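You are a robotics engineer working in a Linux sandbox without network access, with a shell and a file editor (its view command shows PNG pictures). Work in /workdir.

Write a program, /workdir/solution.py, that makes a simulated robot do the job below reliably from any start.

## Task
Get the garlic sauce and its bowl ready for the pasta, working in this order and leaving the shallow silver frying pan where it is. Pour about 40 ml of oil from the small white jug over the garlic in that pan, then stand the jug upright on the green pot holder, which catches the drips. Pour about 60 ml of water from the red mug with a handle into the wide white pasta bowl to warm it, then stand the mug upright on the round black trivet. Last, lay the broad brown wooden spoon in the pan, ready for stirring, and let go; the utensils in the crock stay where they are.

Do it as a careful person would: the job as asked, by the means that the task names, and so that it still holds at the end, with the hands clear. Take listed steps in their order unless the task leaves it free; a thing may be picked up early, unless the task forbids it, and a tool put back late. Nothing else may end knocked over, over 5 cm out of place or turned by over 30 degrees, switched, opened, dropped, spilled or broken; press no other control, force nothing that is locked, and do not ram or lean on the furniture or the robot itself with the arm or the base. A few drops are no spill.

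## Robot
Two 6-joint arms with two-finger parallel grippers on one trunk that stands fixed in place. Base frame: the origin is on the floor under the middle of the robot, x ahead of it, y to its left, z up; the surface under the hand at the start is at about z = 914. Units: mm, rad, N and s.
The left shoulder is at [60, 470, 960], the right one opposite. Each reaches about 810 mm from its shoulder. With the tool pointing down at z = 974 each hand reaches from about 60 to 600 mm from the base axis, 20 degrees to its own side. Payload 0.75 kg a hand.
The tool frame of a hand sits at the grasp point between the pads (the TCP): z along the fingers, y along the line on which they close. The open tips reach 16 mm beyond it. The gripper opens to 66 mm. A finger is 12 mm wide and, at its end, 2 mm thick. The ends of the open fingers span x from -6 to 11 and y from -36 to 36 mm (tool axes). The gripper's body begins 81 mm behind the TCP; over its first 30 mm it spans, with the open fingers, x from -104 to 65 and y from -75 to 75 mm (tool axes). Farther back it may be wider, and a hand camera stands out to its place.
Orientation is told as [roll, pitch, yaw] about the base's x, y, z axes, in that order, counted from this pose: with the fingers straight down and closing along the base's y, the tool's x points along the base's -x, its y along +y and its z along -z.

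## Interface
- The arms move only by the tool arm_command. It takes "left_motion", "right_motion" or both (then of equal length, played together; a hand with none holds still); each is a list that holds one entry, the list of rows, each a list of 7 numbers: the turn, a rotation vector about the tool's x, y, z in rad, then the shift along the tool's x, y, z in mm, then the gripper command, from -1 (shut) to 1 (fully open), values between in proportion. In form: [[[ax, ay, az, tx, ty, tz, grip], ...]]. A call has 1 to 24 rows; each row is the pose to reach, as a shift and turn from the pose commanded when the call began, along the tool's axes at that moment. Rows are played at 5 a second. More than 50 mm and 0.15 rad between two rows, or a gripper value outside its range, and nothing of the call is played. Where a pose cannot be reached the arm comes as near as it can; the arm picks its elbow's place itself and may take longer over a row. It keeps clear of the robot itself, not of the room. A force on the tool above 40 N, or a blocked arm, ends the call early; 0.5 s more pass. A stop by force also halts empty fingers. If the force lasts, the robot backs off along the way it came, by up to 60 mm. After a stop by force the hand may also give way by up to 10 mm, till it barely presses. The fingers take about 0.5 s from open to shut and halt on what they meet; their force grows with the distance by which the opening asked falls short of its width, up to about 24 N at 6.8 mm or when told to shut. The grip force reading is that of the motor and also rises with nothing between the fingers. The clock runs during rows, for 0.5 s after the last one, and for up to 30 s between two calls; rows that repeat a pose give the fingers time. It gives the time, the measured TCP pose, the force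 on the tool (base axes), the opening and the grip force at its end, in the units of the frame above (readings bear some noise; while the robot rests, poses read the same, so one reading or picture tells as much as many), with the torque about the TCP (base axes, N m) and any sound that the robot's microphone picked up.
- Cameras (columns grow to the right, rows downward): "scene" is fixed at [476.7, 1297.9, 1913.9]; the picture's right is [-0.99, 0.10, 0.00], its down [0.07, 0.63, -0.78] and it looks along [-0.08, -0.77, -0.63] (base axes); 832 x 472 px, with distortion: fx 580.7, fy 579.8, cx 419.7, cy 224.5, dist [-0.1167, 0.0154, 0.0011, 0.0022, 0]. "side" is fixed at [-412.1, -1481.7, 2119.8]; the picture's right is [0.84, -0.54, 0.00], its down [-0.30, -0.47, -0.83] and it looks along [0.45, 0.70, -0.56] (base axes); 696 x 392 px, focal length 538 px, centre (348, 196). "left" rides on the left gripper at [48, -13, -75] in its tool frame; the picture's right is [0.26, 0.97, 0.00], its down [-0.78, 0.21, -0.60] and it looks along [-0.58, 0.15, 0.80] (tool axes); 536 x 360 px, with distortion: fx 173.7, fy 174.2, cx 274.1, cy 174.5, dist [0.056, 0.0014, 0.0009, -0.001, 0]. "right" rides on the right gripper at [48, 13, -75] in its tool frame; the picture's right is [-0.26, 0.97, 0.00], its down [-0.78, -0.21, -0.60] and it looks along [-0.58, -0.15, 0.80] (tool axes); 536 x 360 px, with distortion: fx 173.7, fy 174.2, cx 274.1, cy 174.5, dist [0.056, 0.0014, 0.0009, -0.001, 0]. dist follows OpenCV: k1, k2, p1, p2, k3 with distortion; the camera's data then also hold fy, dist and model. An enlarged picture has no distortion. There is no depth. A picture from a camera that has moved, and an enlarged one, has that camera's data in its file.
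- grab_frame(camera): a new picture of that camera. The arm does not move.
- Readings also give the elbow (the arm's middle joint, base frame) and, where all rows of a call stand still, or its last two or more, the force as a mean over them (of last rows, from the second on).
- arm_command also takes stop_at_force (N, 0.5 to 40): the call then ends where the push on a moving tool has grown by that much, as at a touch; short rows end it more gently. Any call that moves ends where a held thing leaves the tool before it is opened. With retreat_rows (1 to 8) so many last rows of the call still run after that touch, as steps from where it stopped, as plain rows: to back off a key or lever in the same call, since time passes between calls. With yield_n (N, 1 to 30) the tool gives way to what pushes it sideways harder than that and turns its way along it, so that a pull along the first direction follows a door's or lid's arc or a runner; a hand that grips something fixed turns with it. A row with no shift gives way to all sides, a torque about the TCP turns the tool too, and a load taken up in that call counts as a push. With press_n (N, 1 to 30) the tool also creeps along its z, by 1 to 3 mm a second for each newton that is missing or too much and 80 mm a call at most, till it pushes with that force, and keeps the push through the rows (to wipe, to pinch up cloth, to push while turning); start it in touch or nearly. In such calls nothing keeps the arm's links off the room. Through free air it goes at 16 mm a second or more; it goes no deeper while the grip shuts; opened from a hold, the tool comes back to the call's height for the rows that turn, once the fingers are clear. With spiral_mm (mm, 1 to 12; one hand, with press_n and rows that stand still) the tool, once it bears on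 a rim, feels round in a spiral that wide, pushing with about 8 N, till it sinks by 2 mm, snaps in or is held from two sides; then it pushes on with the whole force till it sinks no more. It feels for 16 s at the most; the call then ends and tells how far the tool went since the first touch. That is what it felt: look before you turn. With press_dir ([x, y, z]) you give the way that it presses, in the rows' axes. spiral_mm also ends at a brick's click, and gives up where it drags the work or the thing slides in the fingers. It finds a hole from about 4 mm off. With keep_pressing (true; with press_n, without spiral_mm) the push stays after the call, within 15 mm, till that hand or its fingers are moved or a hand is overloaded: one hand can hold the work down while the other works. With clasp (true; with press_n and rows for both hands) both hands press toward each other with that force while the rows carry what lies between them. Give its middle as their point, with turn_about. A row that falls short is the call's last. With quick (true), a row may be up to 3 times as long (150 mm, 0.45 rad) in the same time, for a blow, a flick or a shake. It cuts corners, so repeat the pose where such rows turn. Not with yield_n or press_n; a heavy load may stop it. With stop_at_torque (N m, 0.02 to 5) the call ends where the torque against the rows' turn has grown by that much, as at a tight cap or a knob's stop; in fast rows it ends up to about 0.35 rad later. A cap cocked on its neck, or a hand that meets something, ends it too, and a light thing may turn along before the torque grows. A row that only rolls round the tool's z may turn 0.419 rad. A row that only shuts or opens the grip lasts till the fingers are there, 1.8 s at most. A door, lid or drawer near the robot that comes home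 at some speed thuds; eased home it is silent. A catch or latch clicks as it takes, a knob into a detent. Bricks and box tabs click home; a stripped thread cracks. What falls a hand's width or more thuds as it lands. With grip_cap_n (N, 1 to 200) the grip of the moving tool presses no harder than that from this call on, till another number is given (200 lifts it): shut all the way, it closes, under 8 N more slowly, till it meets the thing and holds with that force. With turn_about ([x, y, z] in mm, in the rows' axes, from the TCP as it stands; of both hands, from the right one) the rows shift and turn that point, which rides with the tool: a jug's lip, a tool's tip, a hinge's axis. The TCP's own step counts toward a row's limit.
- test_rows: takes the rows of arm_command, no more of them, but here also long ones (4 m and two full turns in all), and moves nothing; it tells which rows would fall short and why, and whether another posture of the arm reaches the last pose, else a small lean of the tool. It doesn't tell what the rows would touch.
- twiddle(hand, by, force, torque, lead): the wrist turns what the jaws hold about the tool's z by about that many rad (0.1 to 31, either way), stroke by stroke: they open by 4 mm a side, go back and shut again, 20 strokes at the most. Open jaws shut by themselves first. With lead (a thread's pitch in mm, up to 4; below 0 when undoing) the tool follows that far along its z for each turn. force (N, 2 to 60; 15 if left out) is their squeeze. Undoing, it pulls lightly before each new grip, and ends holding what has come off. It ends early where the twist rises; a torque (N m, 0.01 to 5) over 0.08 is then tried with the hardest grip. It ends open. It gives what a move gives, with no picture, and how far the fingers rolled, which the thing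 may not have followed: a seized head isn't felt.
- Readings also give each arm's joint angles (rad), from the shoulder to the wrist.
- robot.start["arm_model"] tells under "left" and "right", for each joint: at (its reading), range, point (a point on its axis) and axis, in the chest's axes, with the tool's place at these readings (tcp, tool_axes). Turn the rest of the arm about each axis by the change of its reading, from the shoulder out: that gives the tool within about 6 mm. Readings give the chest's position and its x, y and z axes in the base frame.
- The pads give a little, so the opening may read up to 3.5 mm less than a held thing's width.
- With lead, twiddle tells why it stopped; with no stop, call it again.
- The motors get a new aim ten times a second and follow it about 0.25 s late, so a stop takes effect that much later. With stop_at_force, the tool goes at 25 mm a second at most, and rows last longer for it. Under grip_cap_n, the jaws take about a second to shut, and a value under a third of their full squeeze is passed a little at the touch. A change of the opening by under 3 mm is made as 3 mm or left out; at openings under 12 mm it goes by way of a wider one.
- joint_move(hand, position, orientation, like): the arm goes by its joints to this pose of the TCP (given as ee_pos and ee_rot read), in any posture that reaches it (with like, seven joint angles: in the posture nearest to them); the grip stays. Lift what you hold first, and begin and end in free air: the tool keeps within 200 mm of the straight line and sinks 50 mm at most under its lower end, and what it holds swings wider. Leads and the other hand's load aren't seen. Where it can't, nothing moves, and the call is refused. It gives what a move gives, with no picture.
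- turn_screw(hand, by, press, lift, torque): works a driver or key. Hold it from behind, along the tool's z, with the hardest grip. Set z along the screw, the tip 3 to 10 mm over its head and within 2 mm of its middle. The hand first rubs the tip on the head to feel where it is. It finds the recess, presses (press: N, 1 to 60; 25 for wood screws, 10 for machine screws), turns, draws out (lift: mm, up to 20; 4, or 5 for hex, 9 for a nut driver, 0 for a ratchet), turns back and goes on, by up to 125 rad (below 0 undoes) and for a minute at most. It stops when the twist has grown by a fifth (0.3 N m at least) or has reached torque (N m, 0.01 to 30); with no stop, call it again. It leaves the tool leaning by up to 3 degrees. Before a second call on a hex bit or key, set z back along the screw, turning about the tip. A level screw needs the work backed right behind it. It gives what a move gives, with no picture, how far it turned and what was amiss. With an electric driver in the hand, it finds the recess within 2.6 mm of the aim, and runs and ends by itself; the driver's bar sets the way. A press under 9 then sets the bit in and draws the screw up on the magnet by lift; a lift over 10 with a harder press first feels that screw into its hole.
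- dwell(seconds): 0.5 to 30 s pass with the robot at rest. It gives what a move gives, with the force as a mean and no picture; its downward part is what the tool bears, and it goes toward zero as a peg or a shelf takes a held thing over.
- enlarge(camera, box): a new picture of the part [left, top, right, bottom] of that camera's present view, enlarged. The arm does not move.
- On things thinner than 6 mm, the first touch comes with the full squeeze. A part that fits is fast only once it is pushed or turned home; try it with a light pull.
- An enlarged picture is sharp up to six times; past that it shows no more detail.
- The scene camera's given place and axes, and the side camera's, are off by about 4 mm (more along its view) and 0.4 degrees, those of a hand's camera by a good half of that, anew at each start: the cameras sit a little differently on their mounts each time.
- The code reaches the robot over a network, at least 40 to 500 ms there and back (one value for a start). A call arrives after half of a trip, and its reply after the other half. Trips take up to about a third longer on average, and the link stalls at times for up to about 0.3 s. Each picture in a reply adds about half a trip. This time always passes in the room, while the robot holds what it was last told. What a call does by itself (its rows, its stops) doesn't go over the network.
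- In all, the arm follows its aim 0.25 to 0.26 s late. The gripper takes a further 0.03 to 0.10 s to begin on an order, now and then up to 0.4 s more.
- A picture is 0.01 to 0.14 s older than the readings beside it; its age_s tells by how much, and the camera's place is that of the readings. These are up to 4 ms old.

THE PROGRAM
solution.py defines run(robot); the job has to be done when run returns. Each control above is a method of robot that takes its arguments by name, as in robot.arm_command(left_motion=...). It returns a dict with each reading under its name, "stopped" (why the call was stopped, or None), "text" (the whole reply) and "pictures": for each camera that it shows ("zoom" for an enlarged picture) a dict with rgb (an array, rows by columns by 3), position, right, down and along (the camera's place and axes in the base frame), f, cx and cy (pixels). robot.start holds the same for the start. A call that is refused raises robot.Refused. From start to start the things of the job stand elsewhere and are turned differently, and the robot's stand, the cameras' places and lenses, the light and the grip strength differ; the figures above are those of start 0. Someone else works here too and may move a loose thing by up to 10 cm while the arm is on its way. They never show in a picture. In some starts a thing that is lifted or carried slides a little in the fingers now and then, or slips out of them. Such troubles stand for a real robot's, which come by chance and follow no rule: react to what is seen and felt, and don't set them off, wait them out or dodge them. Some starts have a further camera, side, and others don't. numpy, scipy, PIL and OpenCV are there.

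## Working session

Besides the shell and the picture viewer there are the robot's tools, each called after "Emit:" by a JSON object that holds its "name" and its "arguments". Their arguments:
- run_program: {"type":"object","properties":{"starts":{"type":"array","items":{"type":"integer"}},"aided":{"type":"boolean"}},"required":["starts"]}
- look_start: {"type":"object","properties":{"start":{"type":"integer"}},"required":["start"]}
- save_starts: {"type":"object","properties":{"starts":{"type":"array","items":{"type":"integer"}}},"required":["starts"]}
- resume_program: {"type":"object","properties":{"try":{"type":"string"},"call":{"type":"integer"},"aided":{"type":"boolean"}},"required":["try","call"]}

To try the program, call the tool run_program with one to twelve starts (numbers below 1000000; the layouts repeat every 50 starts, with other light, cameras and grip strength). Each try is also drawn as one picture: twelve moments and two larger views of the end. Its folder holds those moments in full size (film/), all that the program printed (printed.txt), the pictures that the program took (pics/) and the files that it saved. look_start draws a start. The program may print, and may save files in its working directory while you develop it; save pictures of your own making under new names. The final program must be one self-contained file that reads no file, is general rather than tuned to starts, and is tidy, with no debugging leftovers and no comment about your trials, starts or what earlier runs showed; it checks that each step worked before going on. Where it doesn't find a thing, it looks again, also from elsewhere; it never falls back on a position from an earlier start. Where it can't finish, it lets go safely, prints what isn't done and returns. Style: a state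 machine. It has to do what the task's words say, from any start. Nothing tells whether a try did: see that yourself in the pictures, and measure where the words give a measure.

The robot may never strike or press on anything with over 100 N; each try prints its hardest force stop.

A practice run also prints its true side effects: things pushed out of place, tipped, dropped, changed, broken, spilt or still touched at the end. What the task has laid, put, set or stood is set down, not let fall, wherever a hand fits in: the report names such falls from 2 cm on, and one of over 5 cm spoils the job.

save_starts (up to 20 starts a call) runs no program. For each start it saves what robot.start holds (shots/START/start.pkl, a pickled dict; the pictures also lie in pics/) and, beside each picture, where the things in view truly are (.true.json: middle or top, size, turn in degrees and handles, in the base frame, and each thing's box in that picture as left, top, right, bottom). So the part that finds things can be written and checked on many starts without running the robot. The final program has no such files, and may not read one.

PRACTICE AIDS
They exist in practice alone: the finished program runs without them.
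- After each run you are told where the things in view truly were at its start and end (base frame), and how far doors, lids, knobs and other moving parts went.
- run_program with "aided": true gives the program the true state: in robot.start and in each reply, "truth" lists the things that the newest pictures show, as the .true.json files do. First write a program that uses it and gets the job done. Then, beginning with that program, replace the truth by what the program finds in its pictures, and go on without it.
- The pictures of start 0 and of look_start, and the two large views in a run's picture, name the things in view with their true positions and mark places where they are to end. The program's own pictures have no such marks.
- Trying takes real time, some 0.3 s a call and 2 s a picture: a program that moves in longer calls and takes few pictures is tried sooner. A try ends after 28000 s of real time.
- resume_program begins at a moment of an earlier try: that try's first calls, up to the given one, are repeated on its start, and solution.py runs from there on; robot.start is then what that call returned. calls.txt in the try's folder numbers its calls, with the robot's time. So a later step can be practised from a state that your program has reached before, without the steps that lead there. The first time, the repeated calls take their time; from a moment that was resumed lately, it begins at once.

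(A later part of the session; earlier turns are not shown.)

```bash
cd /workdir && cat src/e_arm.py src/f_plan.py
```

```text
# ---------------------------------------------------------------- arms

class Link:
    """The robot and its newest readings."""

    def __init__(self, robot):
        self.robot, self.readings = robot, robot.start

    def move(self, control, **arguments):
        self.readings = getattr(self.robot, control)(**arguments)
        return self.readings.get("stopped")

    def picture(self, camera, box=None):
        reply = self.robot.grab_frame(camera=camera) if box is None else self.robot.enlarge(camera=camera, box=box)
        return Picture(reply["pictures"][camera if box is None else "zoom"])


def box_around(picture, points, margin):
    pixels = picture.project(points)
    corners = np.clip([pixels.min(0) - margin, pixels.max(0) + margin], [[0, 0], [20, 20]], [picture.size - 20, picture.size])
    return corners.astype(int).ravel().tolist()


class Arm:
    """One arm, commanded in true poses. The joints read wrong by constant offsets, which it learns from pictures."""
    ERROR_SPREAD = np.r_[[0.05] * 6, [0.008] * 3, [3.0] * 3, [4.0] * 3]    # joints, tool turn, tool shift, base shift

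    def __init__(self, link, side):
        self.link, self.side, self.grip, self.load = link, side, 1.0, None
        self.errors, self.sightings, self.line_views = np.zeros(15), [], []
        self.view = Picture(link.readings["pictures"][side])
        self.command = self.read_pose
        self.mount = inv(self.read_pose) @ self.view.pose
        self.pinches = cache(lambda vessel: rim_pinches(vessel, self.mount[:3, 3]))

    @property
    def read_pose(self):
        angles, position = (self.link.readings[f"{self.side}_ee_{key}"] for key in ("rot", "pos"))
        return pose(Rotation.from_euler("xyz", angles).as_matrix() @ DOWN, position)

    @property
    def joints(self):
        coarse = np.delete(np.array(self.link.readings[f"{self.side}_joint angles"], float), 2)
        fine = inverse_kinematics(self.side, self.read_pose, np.zeros(6))[0]
        return fine if abs(fine - coarse).max() < 0.03 else coarse

    @property
    def gap(self):
        return self.link.readings[f"{self.side}_finger_gap"]

    @property
    def tool(self):
        return self.tool_at(self.joints)

    def tool_at(self, joints, errors=None):
        errors = self.errors if errors is None else errors
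        tool = forward_kinematics(self.side, joints + errors[..., :6])[0] @ pose(rot(errors[..., 6:9]), errors[..., 9:12])
        return shifted(tool, errors[..., 12:])

    def joints_for(self, tools):
        ideal = shifted(tools, -self.errors[12:]) @ inv(pose(rot(self.errors[6:9]), self.errors[9:12]))
        return inverse_kinematics(self.side, ideal, self.errors[:6])

    def balls(self):
        """Balls (x, y, z, radius) that cover the arm and what it holds."""
        shoulder, elbow, wrist = forward_kinematics(self.side, self.joints)[1]
        links = np.vstack([np.linspace([*shoulder, 80], [*elbow, 60], 8), np.linspace([*elbow, 50], [*wrist, 40], 8)])
        hand = HAND_BALLS if self.load is None else np.vstack([HAND_BALLS, [*apply(self.load[1], self.load[0].middle), 55]])
        return np.vstack([links, np.column_stack([apply(self.tool, hand[:, :3]), hand[:, 3]])])

    # learning the errors

    def sight(self, picture, seen, known, doubt):
        """Learn from a frame that lies at `known` and showed at `seen` in this picture."""
        self.sightings.append((self.joints, self.mount @ inv(picture.pose) @ seen, known, np.asarray(doubt, float)))
        self.fit_errors()

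    def sight_lines(self, picture):
        lines, lengths = straight_lines(picture)
        self.line_views.append((self.joints, lines, line_spread(lengths)))

    def search_errors(self):
        """Find the offsets that make the room's edges run along its three directions in all views."""
        random = np.random.default_rng(0)
        trials = random.normal(size=(4000, 15)) * self.ERROR_SPREAD
        for blur in (0.04, 0.025, 0.015, 0.01, 0.005):
            score = -1.5 * ((trials / self.ERROR_SPREAD) ** 2).sum(1)
            for joints, lines, spread in self.line_views:
                misses = line_errors(lines, (self.tool_at(joints, trials) @ self.mount)[:, :3, :3])
                score += (np.exp(-0.5 * misses ** 2 / (spread ** 2 + blur ** 2)) / np.sqrt(spread / 0.02)).sum(1)
            best = trials[np.argsort(-score)[:30]]
            trials = np.vstack([best, np.repeat(best, 30, 0) + random.normal(size=(900, 15)) * self.ERROR_SPREAD * blur * 10])
        self.errors = np.r_[best[0, :9], np.zeros(6)]
        self.fit_errors()

    def fit_errors(self):
        def residuals(scaled):
            errors = scaled * self.ERROR_SPREAD
            parts = [scaled]
            for joints, lines, spread in self.line_views:
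                tool = self.tool_at(joints, errors)
                misses = line_errors(lines, (tool @ self.mount)[:3, :3]) / spread
                parts += [0.4 * misses / np.sqrt(1 + misses ** 2 / 2), (tool - self.tool_at(joints, 0 * errors))[:3, 3] / 20]
            for joints, in_tool, known, doubt in self.sightings:
                misses = difference(self.tool_at(joints, errors) @ in_tool, known) / doubt
                parts.append(misses / np.sqrt(1 + (misses ** 2).sum() / 25))
            return np.concatenate(parts)

        self.errors = least_squares(residuals, self.errors / self.ERROR_SPREAD, max_nfev=25).x * self.ERROR_SPREAD

    # pictures

    def picture(self, points=None):
        """A picture from the hand at its true pose; with points, an enlarged one around them."""
        tool, gap = self.tool, self.gap
        self.view.pose = tool @ self.mount
        picture = self.link.picture(self.side, None if points is None else box_around(self.view, points, 14))
        picture.pose = tool @ inv(self.read_pose) @ picture.pose
        picture.hidden = lambda p: behind_fingers(apply(inv(tool), p), self.mount[:3, 3], gap)
        return picture

    # motion

    def swing(self, joints, halvings=3):
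        """Go by the joints to a posture, through free air. A long or refused swing is made in halves."""
        start, stopped = self.joints, "the way is too long"
        if abs(joints - start)[0] < 1.3 or not halvings:
            goal = forward_kinematics(self.side, joints)[0]
            angles = Rotation.from_matrix(goal[:3, :3] @ DOWN).as_euler("xyz")
            try:
                stopped = self.link.move("joint_move", hand=self.side, position=goal[:3, 3].tolist(),
                                         orientation=angles.tolist(), like=np.insert(joints, 2, 0).tolist())
                self.command, halvings = self.read_pose if stopped else goal, 0
            except self.link.robot.Refused as refusal:
                stopped = str(refusal)
        if halvings:
            self.swing((start + joints) / 2, halvings - 1)
            self.swing(joints, halvings - 1)
        elif stopped:
            raise Trouble(f"the {self.side} arm did not get through: {stopped}")

    def play(self, commands):
        """Play commanded poses as rows, to their end."""
        rows, last = [], self.command
        for command in commands:
            rows += list(between(last, command, 48, 0.145))
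            last = command
        for first in range(0, len(rows), 24):
            steps = inv(self.command) @ np.array(rows[first:first + 24])
            motion = np.column_stack([rotvec(steps[:, :3, :3]), steps[:, :3, 3], np.full(len(steps), self.grip)])
            stopped = self.link.move("arm_command", **{f"{self.side}_motion": [motion.tolist()]})
            self.command = self.read_pose if stopped else self.command @ steps[-1]
            if stopped:
                raise Trouble(f"the {self.side} arm {stopped}")

    def friction(self, joints):
        """How far the aim has to lead each joint to move it one way and the other: most where it lifts the arm."""
        tool, (shoulder, elbow, wrist) = forward_kinematics(self.side, joints)
        lever = (0.3 * elbow + 0.5 * wrist + 0.2 * tool[:3, 3] - shoulder) @ polar(1, MIRROR[self.side] * joints[0])
        weight = np.array([0, lever / 900, 0.2, 0, 0, 0]) * isinstance(self.load and self.load[0], Vessel)
        return (np.radians([-0.2, -0.55 - 0.0054 * abs(lever), -0.85, -0.2, -0.35, -0.15] - weight),
                np.radians([0.2, 0.1, 0.15, 0.2, 0.25, 0.15] - weight))

    def follow(self, tools, extra=0.0):
        """Lead the tool through true poses, one a row."""
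        path, slack = self.joints_for(np.asarray(tools))
        steps = np.diff(np.vstack([self.joints, path]), axis=0)
        if slack.min() < -0.06 or abs(steps).max() > 1.0:
            raise Trouble(f"the way is out of the {self.side} arm's reach")
        lead, aims = wrap(inverse_kinematics(self.side, self.command, 0.0)[0] - self.joints), []
        for joints, step in zip(path, steps):
            lead = np.clip(lead + 8 * step, *self.friction(joints))
            aims.append(joints + lead + extra)
        self.play(forward_kinematics(self.side, np.array(aims))[0])

    def go(self, tools, mm=25, rad=0.1):
        """Straight moves through true poses."""
        way = [self.tool]
        for tool in np.reshape(tools, (-1, 4, 4)):
            way += list(between(way[-1], tool, mm, rad))
        self.follow(way[1:])

    def settle(self, tool, mm=2.0, rad=0.012):
        """Make up for what the soft joints still miss, until the tool rests at the pose."""
        extra = np.zeros(6)
        for _ in range(3):
            miss = difference(self.tool, tool)
            if norm(miss[3:]) < mm and norm(miss[:3]) < rad:
                break
            extra = extra + np.clip(0.6 * (self.joints_for(tool)[0] - self.joints), -0.01, 0.01)
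            self.follow([tool] * 2, extra)

    def set_grip(self, opening, rows=3):
        self.grip = float(np.clip(opening / 33 - 1, -1, 1))
        self.play([self.command] * rows)


# ---------------------------------------------------------------- planning

# Balls (x, y, z, radius) that cover the hand, in tool axes. The first six are the fingers.
HAND_BALLS = np.array([(0, s * y, z, r) for y, z, r in ((16, 6, 11), (22, -22, 18), (28, -52, 26)) for s in (1, -1)]
                      + [(0, y, -95, 31) for y in (-50, -17, 17, 50)]
                      + [(-93, 0, -122, 37), (-55, 0, -112, 30), (54, 0, -95, 27), (0, 0, -135, 40), (0, 0, -175, 40),
                         (0, 0, -215, 45)], float)
# What stands tall behind the work, as blocks (x0, y0, x1, y1, radius, top) measured from the pan's middle:
# the pots on the back burners, their handles, and the things along the wall.
BACKGROUND = np.array([(222, 55, 222, -80, 118, 1065), (222, -435, 222, -435, 112, 1128), (93, -477, 93, -393, 10, 1048),
                       (222, 55, 183, 203, 22, 1062), (222, 55, 183, -227, 22, 1062), (243, 253, 243, 253, 45, 962),
                       (380, 200, 380, 1000, 110, 1110)], float)
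PAN_HANDLE = np.array([-60, -115, -147, -277, 16, 1024], float)
Pinches = namedtuple("Pinches", "grasps costs views")
Pour = namedtuple("Pour", "lip heading spot rise pull first")
Leg = namedtuple("Leg", "planner grasp pour place")


def blocks_of(shape, place):
    """The upright blocks with round ends that a thing takes up."""
    x, y, z = place[:3, 3]
    blocks = [(x, y, x, y, shape.reach, z + shape.height + 3)]
    if isinstance(shape, Vessel):
        blocks.append((x, y, *apply(place, 68 * X)[:2], 9, z + shape.height - 7))
    if shape is PAN:
        blocks.append(PAN_HANDLE + [x, y, x, y, 0, 0])
    return blocks


def ball_clearance(centres, radii, blocks):
    """The least free distance of each set of balls from the counter and the blocks."""
    start, span = blocks[:, :2], blocks[:, 2:4] - blocks[:, :2]
    offset = centres[..., None, :2] - start
    along = np.clip((offset * span).sum(-1) / ((span ** 2).sum(-1) + 1e-9), 0, 1)
    aside, above = norm(offset - along[..., None] * span, axis=-1) - blocks[:, 4], centres[..., 2:] - blocks[:, 5]
    distance = np.where((aside > 0) & (above > 0), np.hypot(aside, above), np.maximum(aside, above))
    return (np.minimum(distance.min(-1), centres[..., 2] - COUNTER) - radii).min(-1)


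def arm_clearance(side, joints, tools, blocks):
    elbow, wrist = np.moveaxis(forward_kinematics(side, joints)[1][..., 1:, None, :], -3, 0)
    forearm = elbow + np.array([[0.3], [0.55], [0.8]]) * (wrist - elbow)
    hand = apply(tools.reshape(-1, 4, 4), HAND_BALLS[:, :3]).reshape(tools.shape[:-2] + (-1, 3))
    own_body = norm((hand - SHOULDER[side])[..., :2], axis=-1).min(-1) - 130
    return np.minimum(own_body, ball_clearance(np.concatenate([hand, forearm], -2), np.r_[HAND_BALLS[:, 3], [42] * 3], blocks))


def vessel_clearance(vessel, frames, blocks):
    rings = [polar(vessel.profile(height) - 6, around(10), height) for height in (6, 35, 65, vessel.height - 6)]
    centres = apply(frames.reshape(-1, 4, 4), np.vstack(rings + [vessel.handle[8:24:5]]))
    return ball_clearance(centres, 7, blocks).reshape(frames.shape[:-2])


def rim_pinch(vessel, azimuth, lean, flip):
    """The tool's pose, in the vessel's axes, with one finger inside the wall and one outside."""
    sine, cosine, depth = abs(np.sin(lean)), np.cos(lean), 35 - 15 * abs(lean)
    sunk = depth - 16 * cosine - 6 * sine
    behind = (sunk + 10 * sine) / (cosine - 0.25 * sine)
    front, back = 16 * sine + 6 * cosine, behind * sine + (10 + 0.25 * behind) * cosine
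    radius = vessel.profile(vessel.height - 10) - vessel.wall / 2
    position = [radius - (front + back) ** 2 / radius / 24, np.sign(lean) * (back - front) / 2, vessel.height - sunk]
    return pose(spin(Z, azimuth)) @ pose(spin(X, lean) @ spin(Z, np.pi / 2) @ DOWN @ spin(Z, np.pi * flip), position)


def level_in_view(vessel, grasp, eye):
    """How many points of the liquid's edge the hand's camera sees in the worse of a low and a high filling."""
    counts = []
    for level in vessel.levels:
        points, clear = vessel.waterline(level, apply(grasp, eye))
        counts.append((clear & ~behind_fingers(apply(inv(grasp), points), eye, 5)).sum())
    return min(counts)


def rim_pinches(vessel, eye):
    """All usable pinches, each with its cost and how much of the liquid it lets the camera see."""
    finger = np.array([(s * (6 + (16 - z) / 4), y, z) for s in (-1, 0, 1) for y in (-22, -12, -2, 2, 12, 22) for z in (16, 6, -4, -16)])
    pinches = []
    for lean in np.arange(-vessel.most_lean, vessel.most_lean + 0.01, 0.15):
        for flip in (0, 1):
            view = level_in_view(vessel, rim_pinch(vessel, 0.0, lean, flip), eye)
            for azimuth in around(24):
                grasp = rim_pinch(vessel, azimuth, lean, flip)
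                beside_handle = norm(apply(grasp, finger)[:, None] - vessel.handle, axis=-1).min() > 12
                if beside_handle and (not vessel.spout or abs(azimuth) < 1.9):
                    pinches.append((grasp, 3 * max(abs(lean) - 0.3, 0) + 0.6 * abs(azimuth) * bool(vessel.spout), view))
    return Pinches(*map(np.array, zip(*pinches)))


def hover(tools, height=45):
    """The poses from which the fingers slide along their length to these."""
    return shifted(tools, -tools[..., :3, 2] * height / np.maximum(-tools[..., 2:3, 2], 0.6))


def tilted(vessel, pour, tilt):
    """The vessel's pose at a tilt: from the first tilt on, its lip is over the spot and all of it above the spot."""
    lip, heading, spot, rise, pull, first = (np.asarray(part) for part in pour)
    rotation = spin(Z, heading) @ spin(Y, tilt) @ spin(Z, -lip)
    heights = np.linspace(0, vessel.height, 11)
    edge = vessel.radius(vessel.height, lip)
    drop = (np.multiply.outer(np.cos(tilt), vessel.height - heights)
            + np.asarray(np.sin(tilt))[..., None] * (vessel.profile(heights) - edge[..., None])).max(-1)
    position = spot + np.maximum(drop, rise)[..., None] * Z + ramp(tilt, first, 0.0)[..., None] * pull
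    return pose(rotation, position - (rotation @ polar(edge, lip, vessel.height)[..., None])[..., 0])


class Planner:
    """Finds poses and ways for one arm among the things. `care` scales the margins that it demands."""

    def __init__(self, arm, blocks, care=1.0):
        self.arm, self.blocks, self.care = arm, np.array(blocks, float), care

    def homeward(self, position):
        return unit((SHOULDER[self.arm.side] - position) * [1, 1, 0])

    def margin(self, tools, vessel=None, frames=None, stride=0.7):
        """For each row of tool poses: 1 where all is roomy, below 0 where the row can't be passed through."""
        joints, slack = self.arm.joints_for(tools)
        steady = abs(np.diff(joints, axis=-2)).max((-1, -2), initial=0) < stride
        margin = np.array(np.where(steady, np.minimum((slack.min(-1) - 0.08 * self.care) / 0.3, 1), -1))
        open_rows = margin > 0
        if open_rows.any():
            free = arm_clearance(self.arm.side, joints[open_rows], tools[open_rows], self.blocks)
            if vessel:
                free = np.minimum(free, vessel_clearance(vessel, frames[open_rows], self.blocks) + 4)
            margin[open_rows] = np.minimum(margin[open_rows], (free.min(-1) - 8 - 6 * self.care) / 15)
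        return margin

    def holds(self, grasps, frames):
        """What it costs to take or leave the vessel with each grasp at each of the poses where it may stand."""
        costs = []
        for grasp in grasps:
            tools = frames @ grasp
            margin = self.margin(np.stack([hover(tools), tools], 1))
            costs.append(np.where(margin > 0, 1.5 * (1 - margin), np.inf))
        return np.array(costs)

    def pours(self, vessel, grasp, target, place, tilts):
        """Ways to pour into the target with this grasp over this range of tilts, with their costs, the best first."""
        pinch = bearing(grasp[:3, 3])
        lips = [np.pi] if vessel.spout else [lip for lip in pinch + np.pi + np.linspace(-0.8, 0.8, 5) if abs(wrap(lip)) > 0.9]
        home = self.homeward(place[:3, 3])
        lip, heading, aside, rise = (a.reshape(-1, 1) for a in np.meshgrid(lips, around(30), target.aim, [20, 50, 80]))
        spot = apply(place, (target.height + 20) * Z) + aside[..., None] * home - polar(10, heading)
        options = Pour(lip, heading, spot, rise, 0 * spot, tilts[0] + 0 * lip)
        cost = (aside / 40 + rise / 50 + 1.5 * abs(wrap(lip - pinch - np.pi)) * (not vessel.spout))[:, 0]
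        frames = tilted(vessel, options, np.array(tilts))
        margin = self.margin(frames @ grasp, vessel, frames, stride=2.5)
        best = np.repeat([k for k in np.argsort(cost - 1.5 * margin) if margin[k] > 0][:30], 4)
        if not len(best):
            return []
        pull = np.resize([0, 70, 140, 210], len(best))
        options = Pour(*(part[best] for part in options))._replace(pull=pull[:, None, None] * home)
        frames = tilted(vessel, options, np.linspace(0, tilts[1], 13))
        margin = self.margin(frames @ grasp, vessel, frames, stride=0.45)
        cost = cost[best] + pull / 300 + 1.5 * (1 - margin)
        return [(cost[k], Pour(*(part[k, 0] for part in options))) for k in np.argsort(cost) if margin[k] > 0]

    def route(self, vessel, grasp, start, end):
        """Poses that carry the vessel upright from start to end, over or round the things between."""
        def raised(frame, height, pull):
            rise = max(height - frame[2, 3], 0)
            return shifted(frame, rise * Z + pull * self.homeward(frame[:3, 3]) * ramp(rise, 0, 40))

        turn = difference(start, end)[2]
        for height in COUNTER + np.array([130, 90, 50]):
            for leave, arrive, bow in ((0, 0, 0), (50, 0, 0), (0, 50, 0), (60, 60, 0), (130, 0, 0), (0, 130, 0), (130, 130, 0),
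                                       (40, 40, 90), (40, 40, -90)):
                first, last = raised(start, height, leave), raised(end, height, arrive)
                span = (last - first)[:3, 3]
                for angle in (turn, turn - 2 * np.pi * np.sign(turn)):
                    middle = nudged(first, np.r_[angle / 2 * Z, span / 2 + bow * unit(np.cross(Z, span))])
                    corners = [start, first, middle, last, end]
                    frames = np.concatenate([between(a, b, 14, 0.07) for a, b in zip(corners, corners[1:])])
                    lifted = frames.copy()
                    lifted[:, 2, 3] = np.maximum(frames[:, 2, 3], COUNTER + 40)
                    if self.margin((frames @ grasp)[None], vessel, lifted[None], stride=0.35)[0] > 0:
                        return frames
        return None

    def linked(self, vessel, grasp, start, pours, frames, costs):
        """The cheapest of the pours and of the places to stand that routes join up: the cost and the leg."""
        for pour_cost, pour in pours[:9:3]:
            middle = start if pour is None else tilted(vessel, pour, 0.0)
            if pour is None or self.route(vessel, grasp, start, middle) is not None:
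                turns = abs(wrap(bearing(frames[:, :3, 0]) - bearing(middle[:3, 0])))
                for k in np.argsort(costs + 0.15 * turns)[:4]:
                    if costs[k] < np.inf and self.route(vessel, grasp, middle, frames[k]) is not None:
                        return pour_cost + costs[k], Leg(self, grasp, pour, frames[k])
        return np.inf, None


def standing(vessel, spots, blocks):
    """The poses in which the vessel has room on the spots (x, y, z, cost), and their costs."""
    spots = np.repeat(np.reshape(spots, (-1, 4)), 24, 0)
    frames = pose(spin(Z, np.resize(around(24), len(spots))), spots[:, :3])
    room = vessel_clearance(vessel, shifted(frames, 30 * Z), blocks) > 14 if len(spots) else []
    return frames[room], spots[room, 3]


def next_leg(planners, vessel, start, goals, rests, pouring):
    """The first leg of the cheapest way to take the vessel, pour from it if that is still to do, and stand it on a goal.

    A leg is all that one grasp does. Between legs the vessel stands on one of the rests.
    """
    (goals, goal_costs), (rests, rest_costs) = (standing(vessel, spots, planners[0].blocks) for spots in (goals, rests))
    frames = np.concatenate([goals, rests])
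    sets = [planner.arm.pinches(vessel) for planner in planners]
    owners = [planner for planner, pinches in zip(planners, sets) for _ in pinches.costs]
    grasps, costs, views = (np.concatenate(parts) for parts in zip(*sets))
    holds = np.vstack([planner.holds(pinches.grasps, np.concatenate([start[None], frames])) for planner, pinches in zip(planners, sets)])
    takes, holds = holds[:, 0] + costs, holds[:, 1:]
    pause = np.r_[goal_costs + 5, rest_costs + 5]
    ends = np.r_[goal_costs, rest_costs + np.inf]
    ends = np.minimum(ends, pause + (holds + (costs + (holds + ends).min(1, initial=np.inf))[:, None]).min(0))
    finishes = (holds + ends).min(1, initial=np.inf)
    arrivals = (takes[:, None] + holds).min(0) + pause
    detours = (holds + arrivals).min(1, initial=np.inf) + costs if pouring else np.inf + costs
    sight = np.where(views >= 8, 3 * ramp(views, 30, 8), np.inf) if pouring else 0 * costs
    bounds = np.minimum(takes, detours) + sight + finishes
    least, best = np.inf, None
    for g in np.argsort(bounds):
        if bounds[g] + 2 * bool(pouring) >= least:
            break
        pours = owners[g].pours(vessel, grasps[g], *pouring) if pouring else [(0, None)]
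        if not pours or bounds[g] + pours[0][0] >= least:
            continue
        if takes[g] <= detours[g]:
            cost, leg = owners[g].linked(vessel, grasps[g], start, pours, frames, takes[g] + sight[g] + holds[g] + ends)
        else:
            carrier = (takes[:, None] + holds + pause + holds[g]).min(1).argmin()
            cost, leg = owners[carrier].linked(vessel, grasps[carrier], start, [(pours[0][0], None)], frames, takes[carrier]
                                               + holds[carrier] + pause + holds[g] + costs[g] + sight[g] + finishes[g])
        if cost < least:
            least, best = cost, leg
    return least, best
```

```bash
cd /workdir && cat src/g_kitchen.py src/h_cook.py; cat dev/mk.sh dev/hook.py dev/e9.py
```

```text
# ---------------------------------------------------------------- the kitchen

class Kitchen:
    """Where the things are, and the fixed cameras that find them."""

    def __init__(self, link, arms):
        self.link, self.arms = link, arms
        self.cameras = [name for name in ("scene", "side") if name in link.robot.start["pictures"]]
        self.places, self.turns, self.background = {}, {}, np.zeros((0, 6))

    def blocks(self, *left_out):
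        return np.array([block for shape, place in self.places.items() if shape not in left_out
                         for block in blocks_of(shape, place)] + list(self.background))

    def picture(self, camera, box=None):
        """A picture from a fixed camera, set straight, with the arms and their loads masked out."""
        picture = self.link.picture(camera, box)
        mask = np.zeros(picture.size[::-1], np.uint8)
        for *centre, radius in np.vstack([arm.balls() for arm in self.arms.values()]):
            size = (radius + 10) * picture.focal[0] / norm(centre - picture.eye)
            cv2.circle(mask, picture.project(np.array(centre)).astype(int).tolist(), int(size), 1, -1)

        def hidden(points):
            index = np.clip(picture.project(points).astype(int), 0, picture.size - 1)
            return mask[index[..., 1], index[..., 0]] > 0

        picture.hidden = hidden
        if camera not in self.turns:
            self.turns[camera] = fixed_camera_turn(picture)
        picture.pose = nudged(picture.pose, np.r_[self.turns[camera], 0, 0, 0])
        return picture

    def views(self):
        return {camera: self.picture(camera) for camera in self.cameras}

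    def candidates(self, shape, views, spots):
        """Places where the shape may stand, the likeliest first: the score of each view, and the pose."""
        references = [counter_colour(picture) for picture in views.values()]
        seeds = [item for picture, reference in zip(views.values(), references)
                 for item in likely_places(picture, shape.plain, spots, reference)]
        found = []
        for _, seed in sorted(seeds, key=lambda item: -item[0])[:8]:
            if all(norm((seed - place)[:3, 3]) > 35 for _, place in found):
                scores, places = map(np.array, zip(*(best_place(picture, shape.plain, grid_around(seed[:3, 3], 25, 2.5), reference)
                                                     for picture, reference in zip(views.values(), references))))
                position = np.average(places[:, :3, 3], 0, scores ** 2 + 1e-9)
                found.append((scores, pose(places[scores.argmax(), :3, :3], position)))
        return sorted(found, key=lambda item: -item[0].sum())

    def examine(self, vessel, views, guess):
        """Look closely whether the vessel stands near the guess; the best fit."""
        fits = [recognise(self.picture(camera, box_around(view, apply(guess, vessel.hull), 4)), vessel, guess, 0.005, 12)
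                for camera, view in views.items() if view.shows(apply(guess, vessel.middle))]
        return max(fits, key=lambda fit: fit.support, default=Fit(guess, 0.0))

    def find(self, shape, views, spots):
        """Note where the shape stands, if it shows on or near one of the spots."""
        for scores, place in self.candidates(shape, views, spots)[:5]:
            if isinstance(shape, Vessel):
                fit = self.examine(shape, views, place)
                note("examine", shape.name, scores, place[:3, 3], fit.support, fit.pose[:3, 3])
                if fit.support < 0.3:
                    continue
                place = pose(upright(fit.pose)[:3, :3], np.r_[fit.pose[:2, 3], place[2, 3]])
            elif scores.max() < 0.1:
                break
            note("found", shape.name, scores, place[:3, 3], np.degrees(bearing(place[:3, 0])))
            self.places[shape] = place
            return True
        return False


# ---------------------------------------------------------------- the job

PARK = np.array([-1.5, -0.6, 1.7, 0, 1.7, 0])
VIEWS = np.array([[0.1, -0.45, 1.55, 0, 1.4, 0], [0.75, -0.3, 1.35, 0.6, 1.75, 1.3], [0.65, -0.3, 1.35, -0.6, 1.75, -1.5],
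                  [0.5, -0.45, 1.6, 0.1, 1.1, 2.9], [0.9, -0.25, 1.45, -0.3, 1.0, -2.6]])


class Cook:
    def __init__(self, robot):
        self.link = Link(robot)
        self.arms = {side: Arm(self.link, side) for side in SHOULDER}
        self.kitchen = Kitchen(self.link, self.arms)
        self.places = self.kitchen.places

    def calibrate(self, arm):
        for joints in VIEWS:
            arm.swing(joints)
            arm.sight_lines(arm.picture())
        arm.search_errors()
        arm.swing(PARK)

    def survey(self):
        views = self.kitchen.views()
        for shape in (PAN, BOWL, TRIVET, HOLDER, MUG, JUG):
            if not self.kitchen.find(shape, views, worktop("right" if shape is PAN else "left")):
                raise Trouble(f"the {shape.name} was not found")
        x, y = self.places[PAN][:2, 3]
        self.kitchen.background = BACKGROUND + [x, y, x, y, 0, 0]

    def travel(self, arm, joints):
        """Swing an empty hand to a posture, by way of high ones if the direct way is not free."""
        def high(posture):
            return np.r_[posture[0], -0.45, 1.45, posture[3], min(posture[4], 1.7), posture[5]]

        start, blocks = arm.joints, self.kitchen.blocks()
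        for way in ([joints], [high(joints), joints], [high(start), joints], [high(start), high(joints), joints]):
            postures = np.concatenate([np.linspace(a, b, 30) for a, b in zip([start] + way, way)])
            free = arm_clearance(arm.side, postures, arm.tool_at(postures), blocks)
            if (free > np.minimum(35, np.where(np.arange(len(free)) < len(free) / 2, free[0], free[-1]) - 3)).all():
                break
        for posture in way:
            arm.swing(posture)

    def look_at(self, arm, vessel, doubt):
        """Measure a standing vessel with the hand's camera."""
        place, tool = self.places[vessel], arm.tool
        picture = arm.picture(apply(place, vessel.hull))
        if doubt > 8:
            fit = recognise(picture, vessel, place, 0.03, doubt)
        else:
            fit = fit_shape(picture, vessel, place, np.diag([0.012, 0.012, 0.05, doubt, doubt, 0.7 * doubt]))
        note("look", vessel.name, "support %.2f" % fit.support, "shift", difference(place, fit.pose) * [57, 57, 57, 1, 1, 1], picture=picture, shape=vessel, frame=fit.pose)
        if fit.support < 0.2:
            raise Trouble(f"the {vessel.name} is not where it was")
        arm.sight(picture, fit.pose, pose(upright(fit.pose)[:3, :3], np.r_[fit.pose[:2, 3], place[2, 3]]), [0.02, 0.02, 1, 50, 50, 3])
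        self.places[vessel] = upright(arm.tool @ inv(tool) @ fit.pose)
        self.places[vessel][2, 3] = place[2, 3]
        return arm.tool @ inv(tool) @ fit.pose

    def approach(self, leg, vessel):
        arm, tool = leg.planner.arm, self.places[vessel] @ leg.grasp
        heights = [h for h in (130, 105, 80) if leg.planner.margin(np.array([[hover(tool, h), hover(tool)]]))[0] > 0] + [55]
        self.travel(arm, arm.joints_for(hover(tool, heights[0] + 8))[0])
        self.look_at(arm, vessel, 12)

    def take(self, leg, vessel):
        arm, seen = leg.planner.arm, self.places[vessel]
        arm.set_grip(32)
        for height in (50, 0):
            for _ in range(4):
                arm.go(hover(seen @ leg.grasp, height), mm=12)
                arm.settle(hover(seen @ leg.grasp, height))
                seen = self.look_at(arm, vessel, 4)
                miss = difference(arm.tool, hover(seen @ leg.grasp, height))
                note("miss", miss * [57, 57, 57, 1, 1, 1])
                if norm(miss[3:]) < 2.5 + height / 30 and norm(miss[:3]) < 0.035:
                    break
        arm.set_grip(0, 5)
        note("gap", arm.gap)
        if not 2.5 < arm.gap < 12:
            raise Trouble(f"the fingers missed the {vessel.name}")
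        arm.load = vessel, inv(arm.tool) @ seen

    def feel(self, arm):
        """Measure how the held vessel lies in the fingers; the grasp."""
        (vessel, in_tool), tool = arm.load, arm.tool
        picture = arm.picture()
        fit = fit_shape(picture, vessel, tool @ in_tool, slips(vessel, tool @ in_tool, tool))
        tip = apply(inv(fit.pose) @ tool, 10 * Z)
        note("in hand", "support %.2f" % fit.support, difference(np.eye(4), inv(tool @ in_tool) @ fit.pose)[:3] * 57, "tip", np.array([norm(tip[:2]), np.degrees(bearing(tip)), tip[2]]), "tilt %.1f gap %.1f" % (np.degrees(tilt_of(fit.pose)), arm.gap), picture=picture, shape=vessel, frame=fit.pose)
        arm.load = vessel, inv(tool) @ fit.pose
        return inv(arm.load[1])

    def gauge(self, arm):
        self.feel(arm)
        vessel, frame = arm.load[0], arm.tool @ arm.load[1]
        picture = arm.picture(apply(frame, np.vstack([polar(33, around(12), level) for level in (10, 60)])))
        note("gauge", picture=picture, shape=vessel, frame=frame)

    def carry(self, planner, end):
        arm = planner.arm
        vessel, in_tool = arm.load
        for planner.care in (1, 0.5, 0, -0.5):
            frames = planner.route(vessel, inv(in_tool), upright(arm.tool @ in_tool), end)
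            if frames is not None:
                return arm.follow(frames @ inv(in_tool))
        raise Trouble(f"no way was found for the {vessel.name}")

    def lower(self, arm, tool):
        """Lower what the hand holds until it rests, which should be at this pose of the tool."""
        arm.go(shifted(tool, 10 * Z), mm=5)
        for depth in np.arange(-7, 25, 3):
            before = arm.tool[2, 3]
            arm.follow([shifted(tool, -depth * Z)] * 2)
            height = arm.tool[2, 3] - tool[2, 3]
            note("lower", depth, (arm.tool - tool)[:3, 3], self.link.readings[arm.side + "_contact_force"])
            if height + depth > 3.5 + max(height, 0) / 2 and before - arm.tool[2, 3] < 1.5:
                return arm.follow([arm.tool] * 2)
        raise Trouble("nothing was felt under the load")

    def set_down(self, leg):
        arm = leg.planner.arm
        self.carry(leg.planner, shifted(leg.place, 25 * Z))
        vessel = arm.load[0]
        self.lower(arm, leg.place @ self.feel(arm))
        self.places[vessel] = upright(arm.tool @ arm.load[1])
        self.places[vessel][2, 3] = leg.place[2, 3]
        arm.load = None
        arm.set_grip(32, 5)
        arm.go(hover(arm.tool, 70), mm=8)
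        self.look_at(arm, vessel, 12)


#!/bin/sh
cd /workdir; cat src/[a-y]_*.py dev/hook.py dev/$1 > solution.py; python3 -c "import ast;ast.parse(open('solution.py').read())"

# ---- development hook
import pickle as _pk, time as _time
np.set_printoptions(precision=2,suppress=True,linewidth=170)
LOG=[]; STATE={'tag':'','truth':None,'arms':{}}
_pic0=Link.picture; _move0=Link.move
def _pic(self,camera,box=None):
    reply = self.robot.grab_frame(camera=camera) if box is None else self.robot.enlarge(camera=camera, box=box)
    d=dict(reply["pictures"][camera if box is None else "zoom"]); p=Picture(d)
    d['rgb']=cv2.imencode('.png',d['rgb'])[1]
    LOG.append(dict(tag=STATE['tag'],camera=camera,zoom=box is not None,pic=d,truth=reply.get('truth'),read={k:v for k,v in self.readings.items() if k not in('pictures','truth','text')},errors={s:a.errors.copy() for s,a in STATE['arms'].items()},mount={s:a.mount for s,a in STATE['arms'].items()}))
    p.index=len(LOG)-1
    return p
Link.picture=_pic
_init0=Arm.__init__
def _init(self,link,side): _init0(self,link,side); STATE['arms'][side]=self
Arm.__init__=_init
def dump(): _pk.dump(LOG,open('log.pkl','wb'))
def truth_of(link): 
    return {t['name']:t for t in link.robot.dwell(seconds=.5)['truth']}
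def axis_of(t,off):
    a=np.radians(t['yaw']); return pose(spin(Z,a),[*(np.array(t['centre'][:2])-off*np.array([np.cos(a),np.sin(a)])),t['foot_top_z'][0]])

NOTES=[]
_NF=open('notes.txt','w',buffering=1)
def note(*a,picture=None,shape=None,frame=None,**kw):
    print('%3d'%len(MOVES),*[np.round(x,3) if isinstance(x,float) else x for x in a],'' if picture is None else '#%d'%picture.index,file=_NF)
    if picture is not None: LOG[picture.index].update(pose=picture.pose.copy(),shape=getattr(shape,'name',None),frame=frame,note=a[0],**kw)
MOVES=[]
def _move(self,control,**arguments):
    r=_move0(self,control,**arguments)
    MOVES.append(dict(control=control,args=arguments,tag=STATE['tag'],npic=len(LOG),read={k:v for k,v in self.readings.items() if k not in('pictures','truth','text')},truth=self.readings.get('truth'),load={s:a.load and (a.load[0].name,a.load[1]) for s,a in STATE['arms'].items()},before={s:a.command for s,a in STATE['arms'].items()}))
    return r
Link.move=_move
def dump(): _pk.dump(LOG,open('log.pkl','wb')); _pk.dump(MOVES,open('moves.pkl','wb'))
def run(robot):
    try: run2(robot)
    except Exception:
        import traceback; traceback.print_exc(limit=-3,file=__import__('sys').stdout)
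    dump()
def run2(robot):
    c=Cook(robot); c.arms['right'].swing(PARK); a=c.arms['left']; c.calibrate(a)
    c.survey(); P=c.places
    for v,tg,goal in ((JUG,PAN,HOLDER),(MUG,BOWL,TRIVET)):
        STATE['tag']=v.name
        pl=Planner(a,c.kitchen.blocks(v)); g=P[goal][:3,3]; spots=np.array([[*(g+d*pl.homeward(g)+goal.top*Z),d/15] for d in (0,18,35)])
        cost,leg=next_leg([pl],v,P[v],spots,[],(tg,P[tg],(0.7,1.35))); note(v.name,cost,'az',np.degrees(bearing(leg.grasp[:3,3])),'lean',np.arccos(-leg.grasp[2,2]),'head',np.degrees(leg.pour.heading),leg.pour.rise,leg.pour.pull)
        c.approach(leg,v); c.take(leg,v)
        a.go(shifted(a.tool,20*Z),mm=5); G=c.feel(a)
        pour=leg.pour
        c.carry(pl,tilted(v,pour,0.)); G=c.feel(a); a.settle(tilted(v,pour,0.)@G); c.gauge(a); LOG[-1]['gauge']=0; G=inv(a.load[1])
        for deg in (55,61,67,73,78):
            t=np.radians(deg); tl=np.r_[np.arange(0.07,t-.2,.07),np.linspace(t-.2,t,10)]
            a.follow(tilted(v,pour,tl)@G); up0=(a.tool@inv(G))[2,:3]
            if deg==67: c.kitchen.picture('scene',box_around(lastwide(c),apply(a.tool@a.load[1],v.hull),30))
            c.link.move('dwell',seconds=3); up1=(a.tool@inv(G))[2,:3]; keep=a.load; c.feel(a); up=(a.tool@a.load[1])[2,:3]; note('TILT',deg,np.degrees(np.arccos([up0[2],up1[2],up[2]])),(a.tool@inv(G)-tilted(v,pour,t))[:3,3]); a.load=keep
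            a.follow(tilted(v,pour,np.linspace(t,0,18))@G); a.settle(tilted(v,pour,0.)@G); c.link.move('dwell',seconds=1); c.gauge(a); LOG[-1]['gauge']=(up1,up); G=inv(a.load[1])
        c.set_down(leg)
    c.travel(a,PARK)
def lastwide(c): return Picture(c.link.robot.start['pictures']['scene'])
```

```bash
cd /workdir && sed -i 's/inverse_kinematics(self.side, self.command, 0.0)/inverse_kinematics(self.side, self.command, np.zeros(6))/' src/e_arm.py && dev/mk.sh e9.py && cat dev/lib.py dev/common.py
```

```text
import sys,glob,pickle,time
sys.path.insert(0,'/workdir/dev')
for _f in sorted(glob.glob('/workdir/src/[a-y]_*.py')): exec(compile(open(_f).read(),_f,'exec'))
from common import *
np.set_printoptions(precision=2,suppress=True,linewidth=170)
def axis_of(t,off):
    a=np.radians(t['yaw']); return pose(spin(Z,a),[*(np.array(t['centre'][:2])-off*np.array([np.cos(a),np.sin(a)])),t['foot_top_z'][0]])
def tpose(T,v): return axis_of(T['milk jug'],17) if v is JUG else axis_of(T['mug'],19)
def dots(pic,P,col=(0,255,255),k=1,im=None,gam=.7):
    if im is None: im=cv2.resize((255*(pic.rgb/255.)**gam).astype(np.uint8),None,fx=k,fy=k,interpolation=cv2.INTER_CUBIC)
    for u in pic.project(P):
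        if np.abs(u).max()<5000: cv2.circle(im,tuple(np.round(((u+.5)*k-.5)*8).astype(int)),7,col,-1,cv2.LINE_AA,3)
    return im
def show(pic,shape,T,**kw): return dots(pic,visible_outline(pic,shape,T).points,**kw)
def runlog(pat):
    d=sorted(glob.glob('/workdir/runs/'+pat))[-1]; L=pickle.load(open(d+'/log.pkl','rb'))
    return L
def pic_of(l):
    d=dict(l['pic']); d['rgb']=cv2.imdecode(d['rgb'],1); return Picture(d)
def logtruth(L):
    T={}
    for l in L:
        for t in l['truth'] or []: T.setdefault(t['name'],t)
    return T
S10=[52,55,56,59,60,71,73,74,80,83]
class FakeLink:
    def __init__(s,L): s.L=L; s.cur=None
    def set(s,l): s.cur=l; s.readings=dict(l['read'])
    def picture(s,camera,box=None): return pic_of(s.cur)
def fake_arm(L,side):
    link=FakeLink(L); l=[l for l in L if l['camera']==side and not l['zoom']][0]; link.set(l); d=dict(l['pic']); d['rgb']=cv2.imdecode(d['rgb'],1)
    link.readings['pictures']={side:d}; return Arm(link,side)
def tplaces(T):
    def at(n,yaw=0,d=(0,0,0)): return pose(spin(Z,yaw),[*T[n]['centre'][:2],914])@pose(position=d)
    return {JUG:tpose(T,JUG),MUG:tpose(T,MUG),PAN:at('frying pan',0,(48,89,0)),BOWL:at('pasta bowl'),TRIVET:at('trivet'),HOLDER:at('pot holder',np.radians(T['pot holder']['yaw']),(0,-11,0))}
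SH={s.name:s for s in (JUG,MUG,PAN,BOWL,TRIVET,HOLDER)}
def lpic(l):
    p=pic_of(l)
    if 'pose' in l:
        p.pose=l['pose']
        if l['camera'] in SHOULDER:
            c=l['camera']; mount=l['mount'][c]; r=l['read']; rp=pose(Rotation.from_euler("xyz",r[c+'_ee_rot']).as_matrix()@DOWN,r[c+'_ee_pos'])
            tool=p.pose@inv(pic_of(l).pose)@rp; p.tool=tool
            p.hidden=lambda q: behind_fingers(apply(inv(tool),q),mount[:3,3],r[c+'_finger_gap'])
    return p
def sheet(run,idx,name='a.png',n=3,w=420,mark=True,gam=.7):
    L=runlog(run) if isinstance(run,str) else run; ims=[]
    for i in idx:
        l=L[i]; p=lpic(l); k=w/max(p.size)
        im=cv2.resize((255*(p.rgb/255.)**gam).astype(np.uint8),None,fx=k,fy=k,interpolation=cv2.INTER_AREA)
        if mark and l.get('shape') in SH: im=show(p,SH[l['shape']],l['frame'],k=k,im=im)
        ims.append(label(im,i))
    save(name,grid(ims,n))
import pickle, json, glob, os, numpy as np, cv2
def load(s):
    return pickle.load(open(f'/workdir/shots/{s}/start.pkl','rb'))
def truth(s):
    out={}
    for f in sorted(glob.glob(f'/workdir/shots/{s}/pics/*.true.json')):
        for t in json.load(open(f))['things']:
            k=t['name']
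            if k=='burner grate': k+=str(t['centre'][:2])
            out.setdefault(k,t)
    return out
def starts():
    return sorted(int(os.path.basename(p)) for p in glob.glob('/workdir/shots/*'))
def save(name,rgb):
    cv2.imwrite('/workdir/viz/'+name,np.ascontiguousarray(rgb[:,:,::-1]))
def grid(ims,n):
    h=max(i.shape[0] for i in ims); w=max(i.shape[1] for i in ims)
    rows=(len(ims)+n-1)//n
    G=np.zeros((rows*h,n*w,3),np.uint8)
    for k,i in enumerate(ims):
        G[(k//n)*h:(k//n)*h+i.shape[0],(k%n)*w:(k%n)*w+i.shape[1]]=i
    return G
def label(im,t):
    im=np.ascontiguousarray(im).copy()
    cv2.putText(im,str(t),(5,18),0,0.6,(0,0,0),4); cv2.putText(im,str(t),(5,18),0,0.6,(0,255,255),1)
    return im
def rd(p): return cv2.imread(p)[:,:,::-1].copy()
def rpic(p):
    d=json.load(open(p[:-4]+'.json')); d={k:(np.array(v) if isinstance(v,list) else v) for k,v in d.items()}; d['rgb']=rd(p); return d
def lastrun(k=-1): return sorted(glob.glob('/workdir/runs/*'))[k]
def rlog(k=-1):
    p=lastrun(k) if k<0 else glob.glob(f'/workdir/runs/{k:03d}_*')[0]
    return pickle.load(open(glob.glob(p+'/**/log.pkl',recursive=True)[0],'rb'))
def dlog(d): return pickle.load(open(glob.glob('/workdir/runs/'+d+'/log.pkl')[0],'rb'))
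COL=[(220,0,0),(0,150,0),(0,0,255),(200,120,0),(160,0,200),(0,170,170),(90,90,90),(255,100,150),(100,60,0),(0,0,0)]
def plot(pts,w=480,h=330,title=''):
    """pts: (x,y,colour index,marker: o filled, c hollow, + cross)"""
    im=np.full((h,w,3),255,np.uint8); P=np.array([p[:2] for p in pts],float); lo,hi=P.min(0),P.max(0); pad=(hi-lo)*.08+1e-6; lo=lo-pad; hi=hi+pad
    f=lambda x,y:(int(35+(x-lo[0])/(hi[0]-lo[0])*(w-40)),int(h-20-(y-lo[1])/(hi[1]-lo[1])*(h-25)))
    for a in (0,1):
        st=10**np.floor(np.log10((hi-lo)[a]/3)); st*=[1,2,5][int(np.searchsorted([2.5,5.5],(hi-lo)[a]/3/st))]
        for v in np.arange(np.ceil(lo[a]/st)*st,hi[a],st):
            p,q=(f(v,lo[1]),f(v,hi[1])) if a==0 else (f(lo[0],v),f(hi[0],v)); cv2.line(im,p,q,(225,225,225)); cv2.putText(im,'%g'%round(v,4),(p[0]-10,h-5) if a==0 else (0,p[1]+4),0,.38,(0,0,0))
    for x,y,c,m in pts:
        if m=='+': cv2.drawMarker(im,f(x,y),COL[c%10],0,7)
        else: cv2.circle(im,f(x,y),3,COL[c%10],-1 if m=='o' else 1)
    cv2.putText(im,title,(45,15),0,.5,(0,0,0)); return im
```

Emit:
{"name": "run_program", "arguments": {"starts": [9], "aided": true}}

```text
start 9: the program ran to its end; ended at 57 s after 33 calls; force stops 0; side effects: milk jug tipped; spilled 78 ml or g; pot holder was pushed out of place; something was spilt; picture: runs/017_start9/film.png
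truly, at the start (base frame, mm): milk jug middle [353.0, 206.0, 964.0], turned -22.0 degrees; frying pan middle [379.0, -142.0, 978.0], turned -118.0 degrees; pot holder middle [360.0, 380.0, 920.0], turned -90.0 degrees; mug middle [554.0, 222.0, 961.0], turned -3.0 degrees; pasta bowl middle [367.0, 651.0, 936.0], turned 163.0 degrees; trivet middle [560.0, 380.0, 923.0], turned -90.0 degrees; wooden spoon middle [538.0, -444.0, 943.0], turned -90.0 degrees; burner grate middle [422.0, -488.0, 922.0], turned -90.0 degrees; front right burner knob middle [253.0, -469.0, 838.0], turned to 0.0 degrees (shut 0.0, open 165.0); back right burner knob middle [253.0, -569.0, 838.0], turned to 0.0 degrees (shut 0.0, open 165.0); stock pot lid middle [649.0, -488.0, 1094.0], turned 0.0 degrees; oven knob middle [253.0, -267.0, 838.0], turned to 0.0 degrees (shut 0.0, open 265.0); stock pot middle [649.0, -488.0, 1003.0], turned 0.0 degrees; burner grate middle [646.0, -488.0, 922.0], turned 90.0 degrees; back left burner knob middle [253.0, 35.0, 838.0], turned to 0.0 degrees (shut 0.0, open 165.0); spoon rest middle [661.0, -298.0, 930.0], turned -1.0 degrees
truly, at the end (base frame, mm): milk jug middle [456.0, 274.0, 943.0], turned -43.0 degrees; frying pan middle [379.0, -142.0, 978.0], turned -118.0 degrees; pot holder middle [333.0, 427.0, 920.0], turned -77.0 degrees; mug middle [554.0, 222.0, 961.0], turned -3.0 degrees; pasta bowl middle [367.0, 651.0, 936.0], turned 163.0 degrees; trivet middle [560.0, 380.0, 923.0], turned -90.0 degrees; wooden spoon middle [538.0, -444.0, 943.0], turned -90.0 degrees; burner grate middle [422.0, -50.0, 922.0], turned -90.0 degrees; back left burner knob middle [253.0, 35.0, 838.0], turned to 0.0 degrees (shut 0.0, open 165.0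); garlic dish middle [670.0, 200.0, 937.0], turned -90.0 degrees; back right burner knob middle [253.0, -569.0, 838.0], turned to 0.0 degrees (shut 0.0, open 165.0); salt shaker middle [720.0, 325.0, 958.0], turned -90.0 degrees; cast iron griddle middle [649.0, 2.0, 1027.0], turned 120.0 degrees; front left burner knob middle [253.0, -65.0, 838.0], turned to 0.0 degrees (shut 0.0, open 165.0); pepper mill middle [770.0, 200.0, 1004.0], turned -90.0 degrees; top drawer middle [552.0, 421.0, 785.0], slid to 0.0 (shut 0.0, open 575.0)
truly, parts that move: front right burner knob turns from 0 (shut) to 165 (open) degrees: 0 at the start, 0 to 0 on the way, 0 at the end; back right burner knob turns from 0 (shut) to 165 (open) degrees: 0 at the start, 0 to 0 on the way, 0 at the end; oven knob turns from 0 (shut) to 265 (open) degrees: 0 at the start, 0 to 0 on the way, 0 at the end; back left burner knob turns from 0 (shut) to 165 (open) degrees: 0 at the start, 0 to 0 on the way, 0 at the end; top drawer slides from 0 (shut) to 575 (open) mm: 0 at the start, 0 to 0 on the way, 0 at the end; front left burner knob turns from 0 (shut) to 165 (open) degrees: 0 at the start, 0 to 0 on the way, 0 at the end
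Traceback (most recent call last):
  File "solution.py", line 1225, in carry
    return arm.follow(frames @ inv(in_tool))
           ~~~~~~~~~~^^^^^^^^^^^^^^^^^^^^^^^
  File "solution.py", line 787, in follow
    self.play(forward_kinematics(self.side, np.array(aims))[0])
    ~~~~~~~~~^^^^^^^^^^^^^^^^^^^^^^^^^^^^^^^^^^^^^^^^^^^^^^^^^^
  File "solution.py", line 767, in play
    raise Trouble(f"the {self.side} arm {stopped}")
<run_path>.Trouble: the left arm stopped in row 9 (left hand): the held thing left the tool; the commanded pose is now the measured one
```

```bash
cd /workdir && cat runs/017_start9/notes.txt; cat runs/017_start9/calls.txt | cut -c1-200 | tail -22
```

```text
  9 found pan [0.34 0.32] [428.52 -51.94 914.  ] 0.0 
  9 found bowl [0.62 0.42] [365.36 654.19 914.  ] 0.0 
  9 found trivet [0.42 0.27] [559.68 382.03 914.  ] 0.0 
  9 found pot holder [0.36 0.22] [334.19 383.78 914.  ] 0.0 
  9 examine mug [0.26 0.24] [537.28 222.93 914.  ] 0.506 [529.81 226.52 915.77] 
  9 found mug [0.26 0.24] [529.81 226.52 914.  ] -2.559 
  9 examine jug [0.14 0.09] [698.54 690.28 914.  ] 0.119 [688.49 729.13 912.97] 
  9 examine jug [0.22 0.  ] [326.02 212.52 914.  ] 0.462 [329.78 218.18 916.89] 
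  9 found jug [0.22 0.  ] [329.78 218.18 914.  ] -21.634 
  9 jug 5.221 az 65.646 lean 0.3 head 108.0 50 [-121.12  171.55    0.  ] 
 11 look jug support 0.54 shift [ 0.9   0.15  0.27  1.5  -7.26 -0.53] #12
 13 look jug support 0.47 shift [ 0.34 -0.01  0.18  0.75 -0.93 -0.82] #13
 13 miss [ 0.14 -0.14  0.11  0.59 -2.98  0.09] 
 14 look jug support 0.41 shift [ 0.08 -0.07 -0.17 -0.16 -0.17 -0.99] #14
 14 miss [-0.33 -0.27 -0.07 -0.62 -0.69  0.85] 
 15 gap 4.9 
 16 in hand support 0.27 [-1.05  1.05 -0.3 ] tip [29.3  61.62 74.2 ] tilt 1.4 gap 4.9 #15
12 19.5 s grab_frame
13 22.8 s joint_move
14 25.0 s joint_move
15 25.1 s grab_frame
16 25.6 s grab_frame
17 31.5 s enlarge
18 32.5 s enlarge
19 34.6 s enlarge
20 35.5 s enlarge
21 36.3 s enlarge
22 40.7 s joint_move
23 42.8 s joint_move
24 42.8 s enlarge
25 45.0 s arm_command
26 47.2 s arm_command
27 47.3 s enlarge
28 49.4 s arm_command
29 49.4 s enlarge
30 52.0 s arm_command
31 53.6 s arm_command
32 53.7 s grab_frame
33 56.6 s arm_command
```

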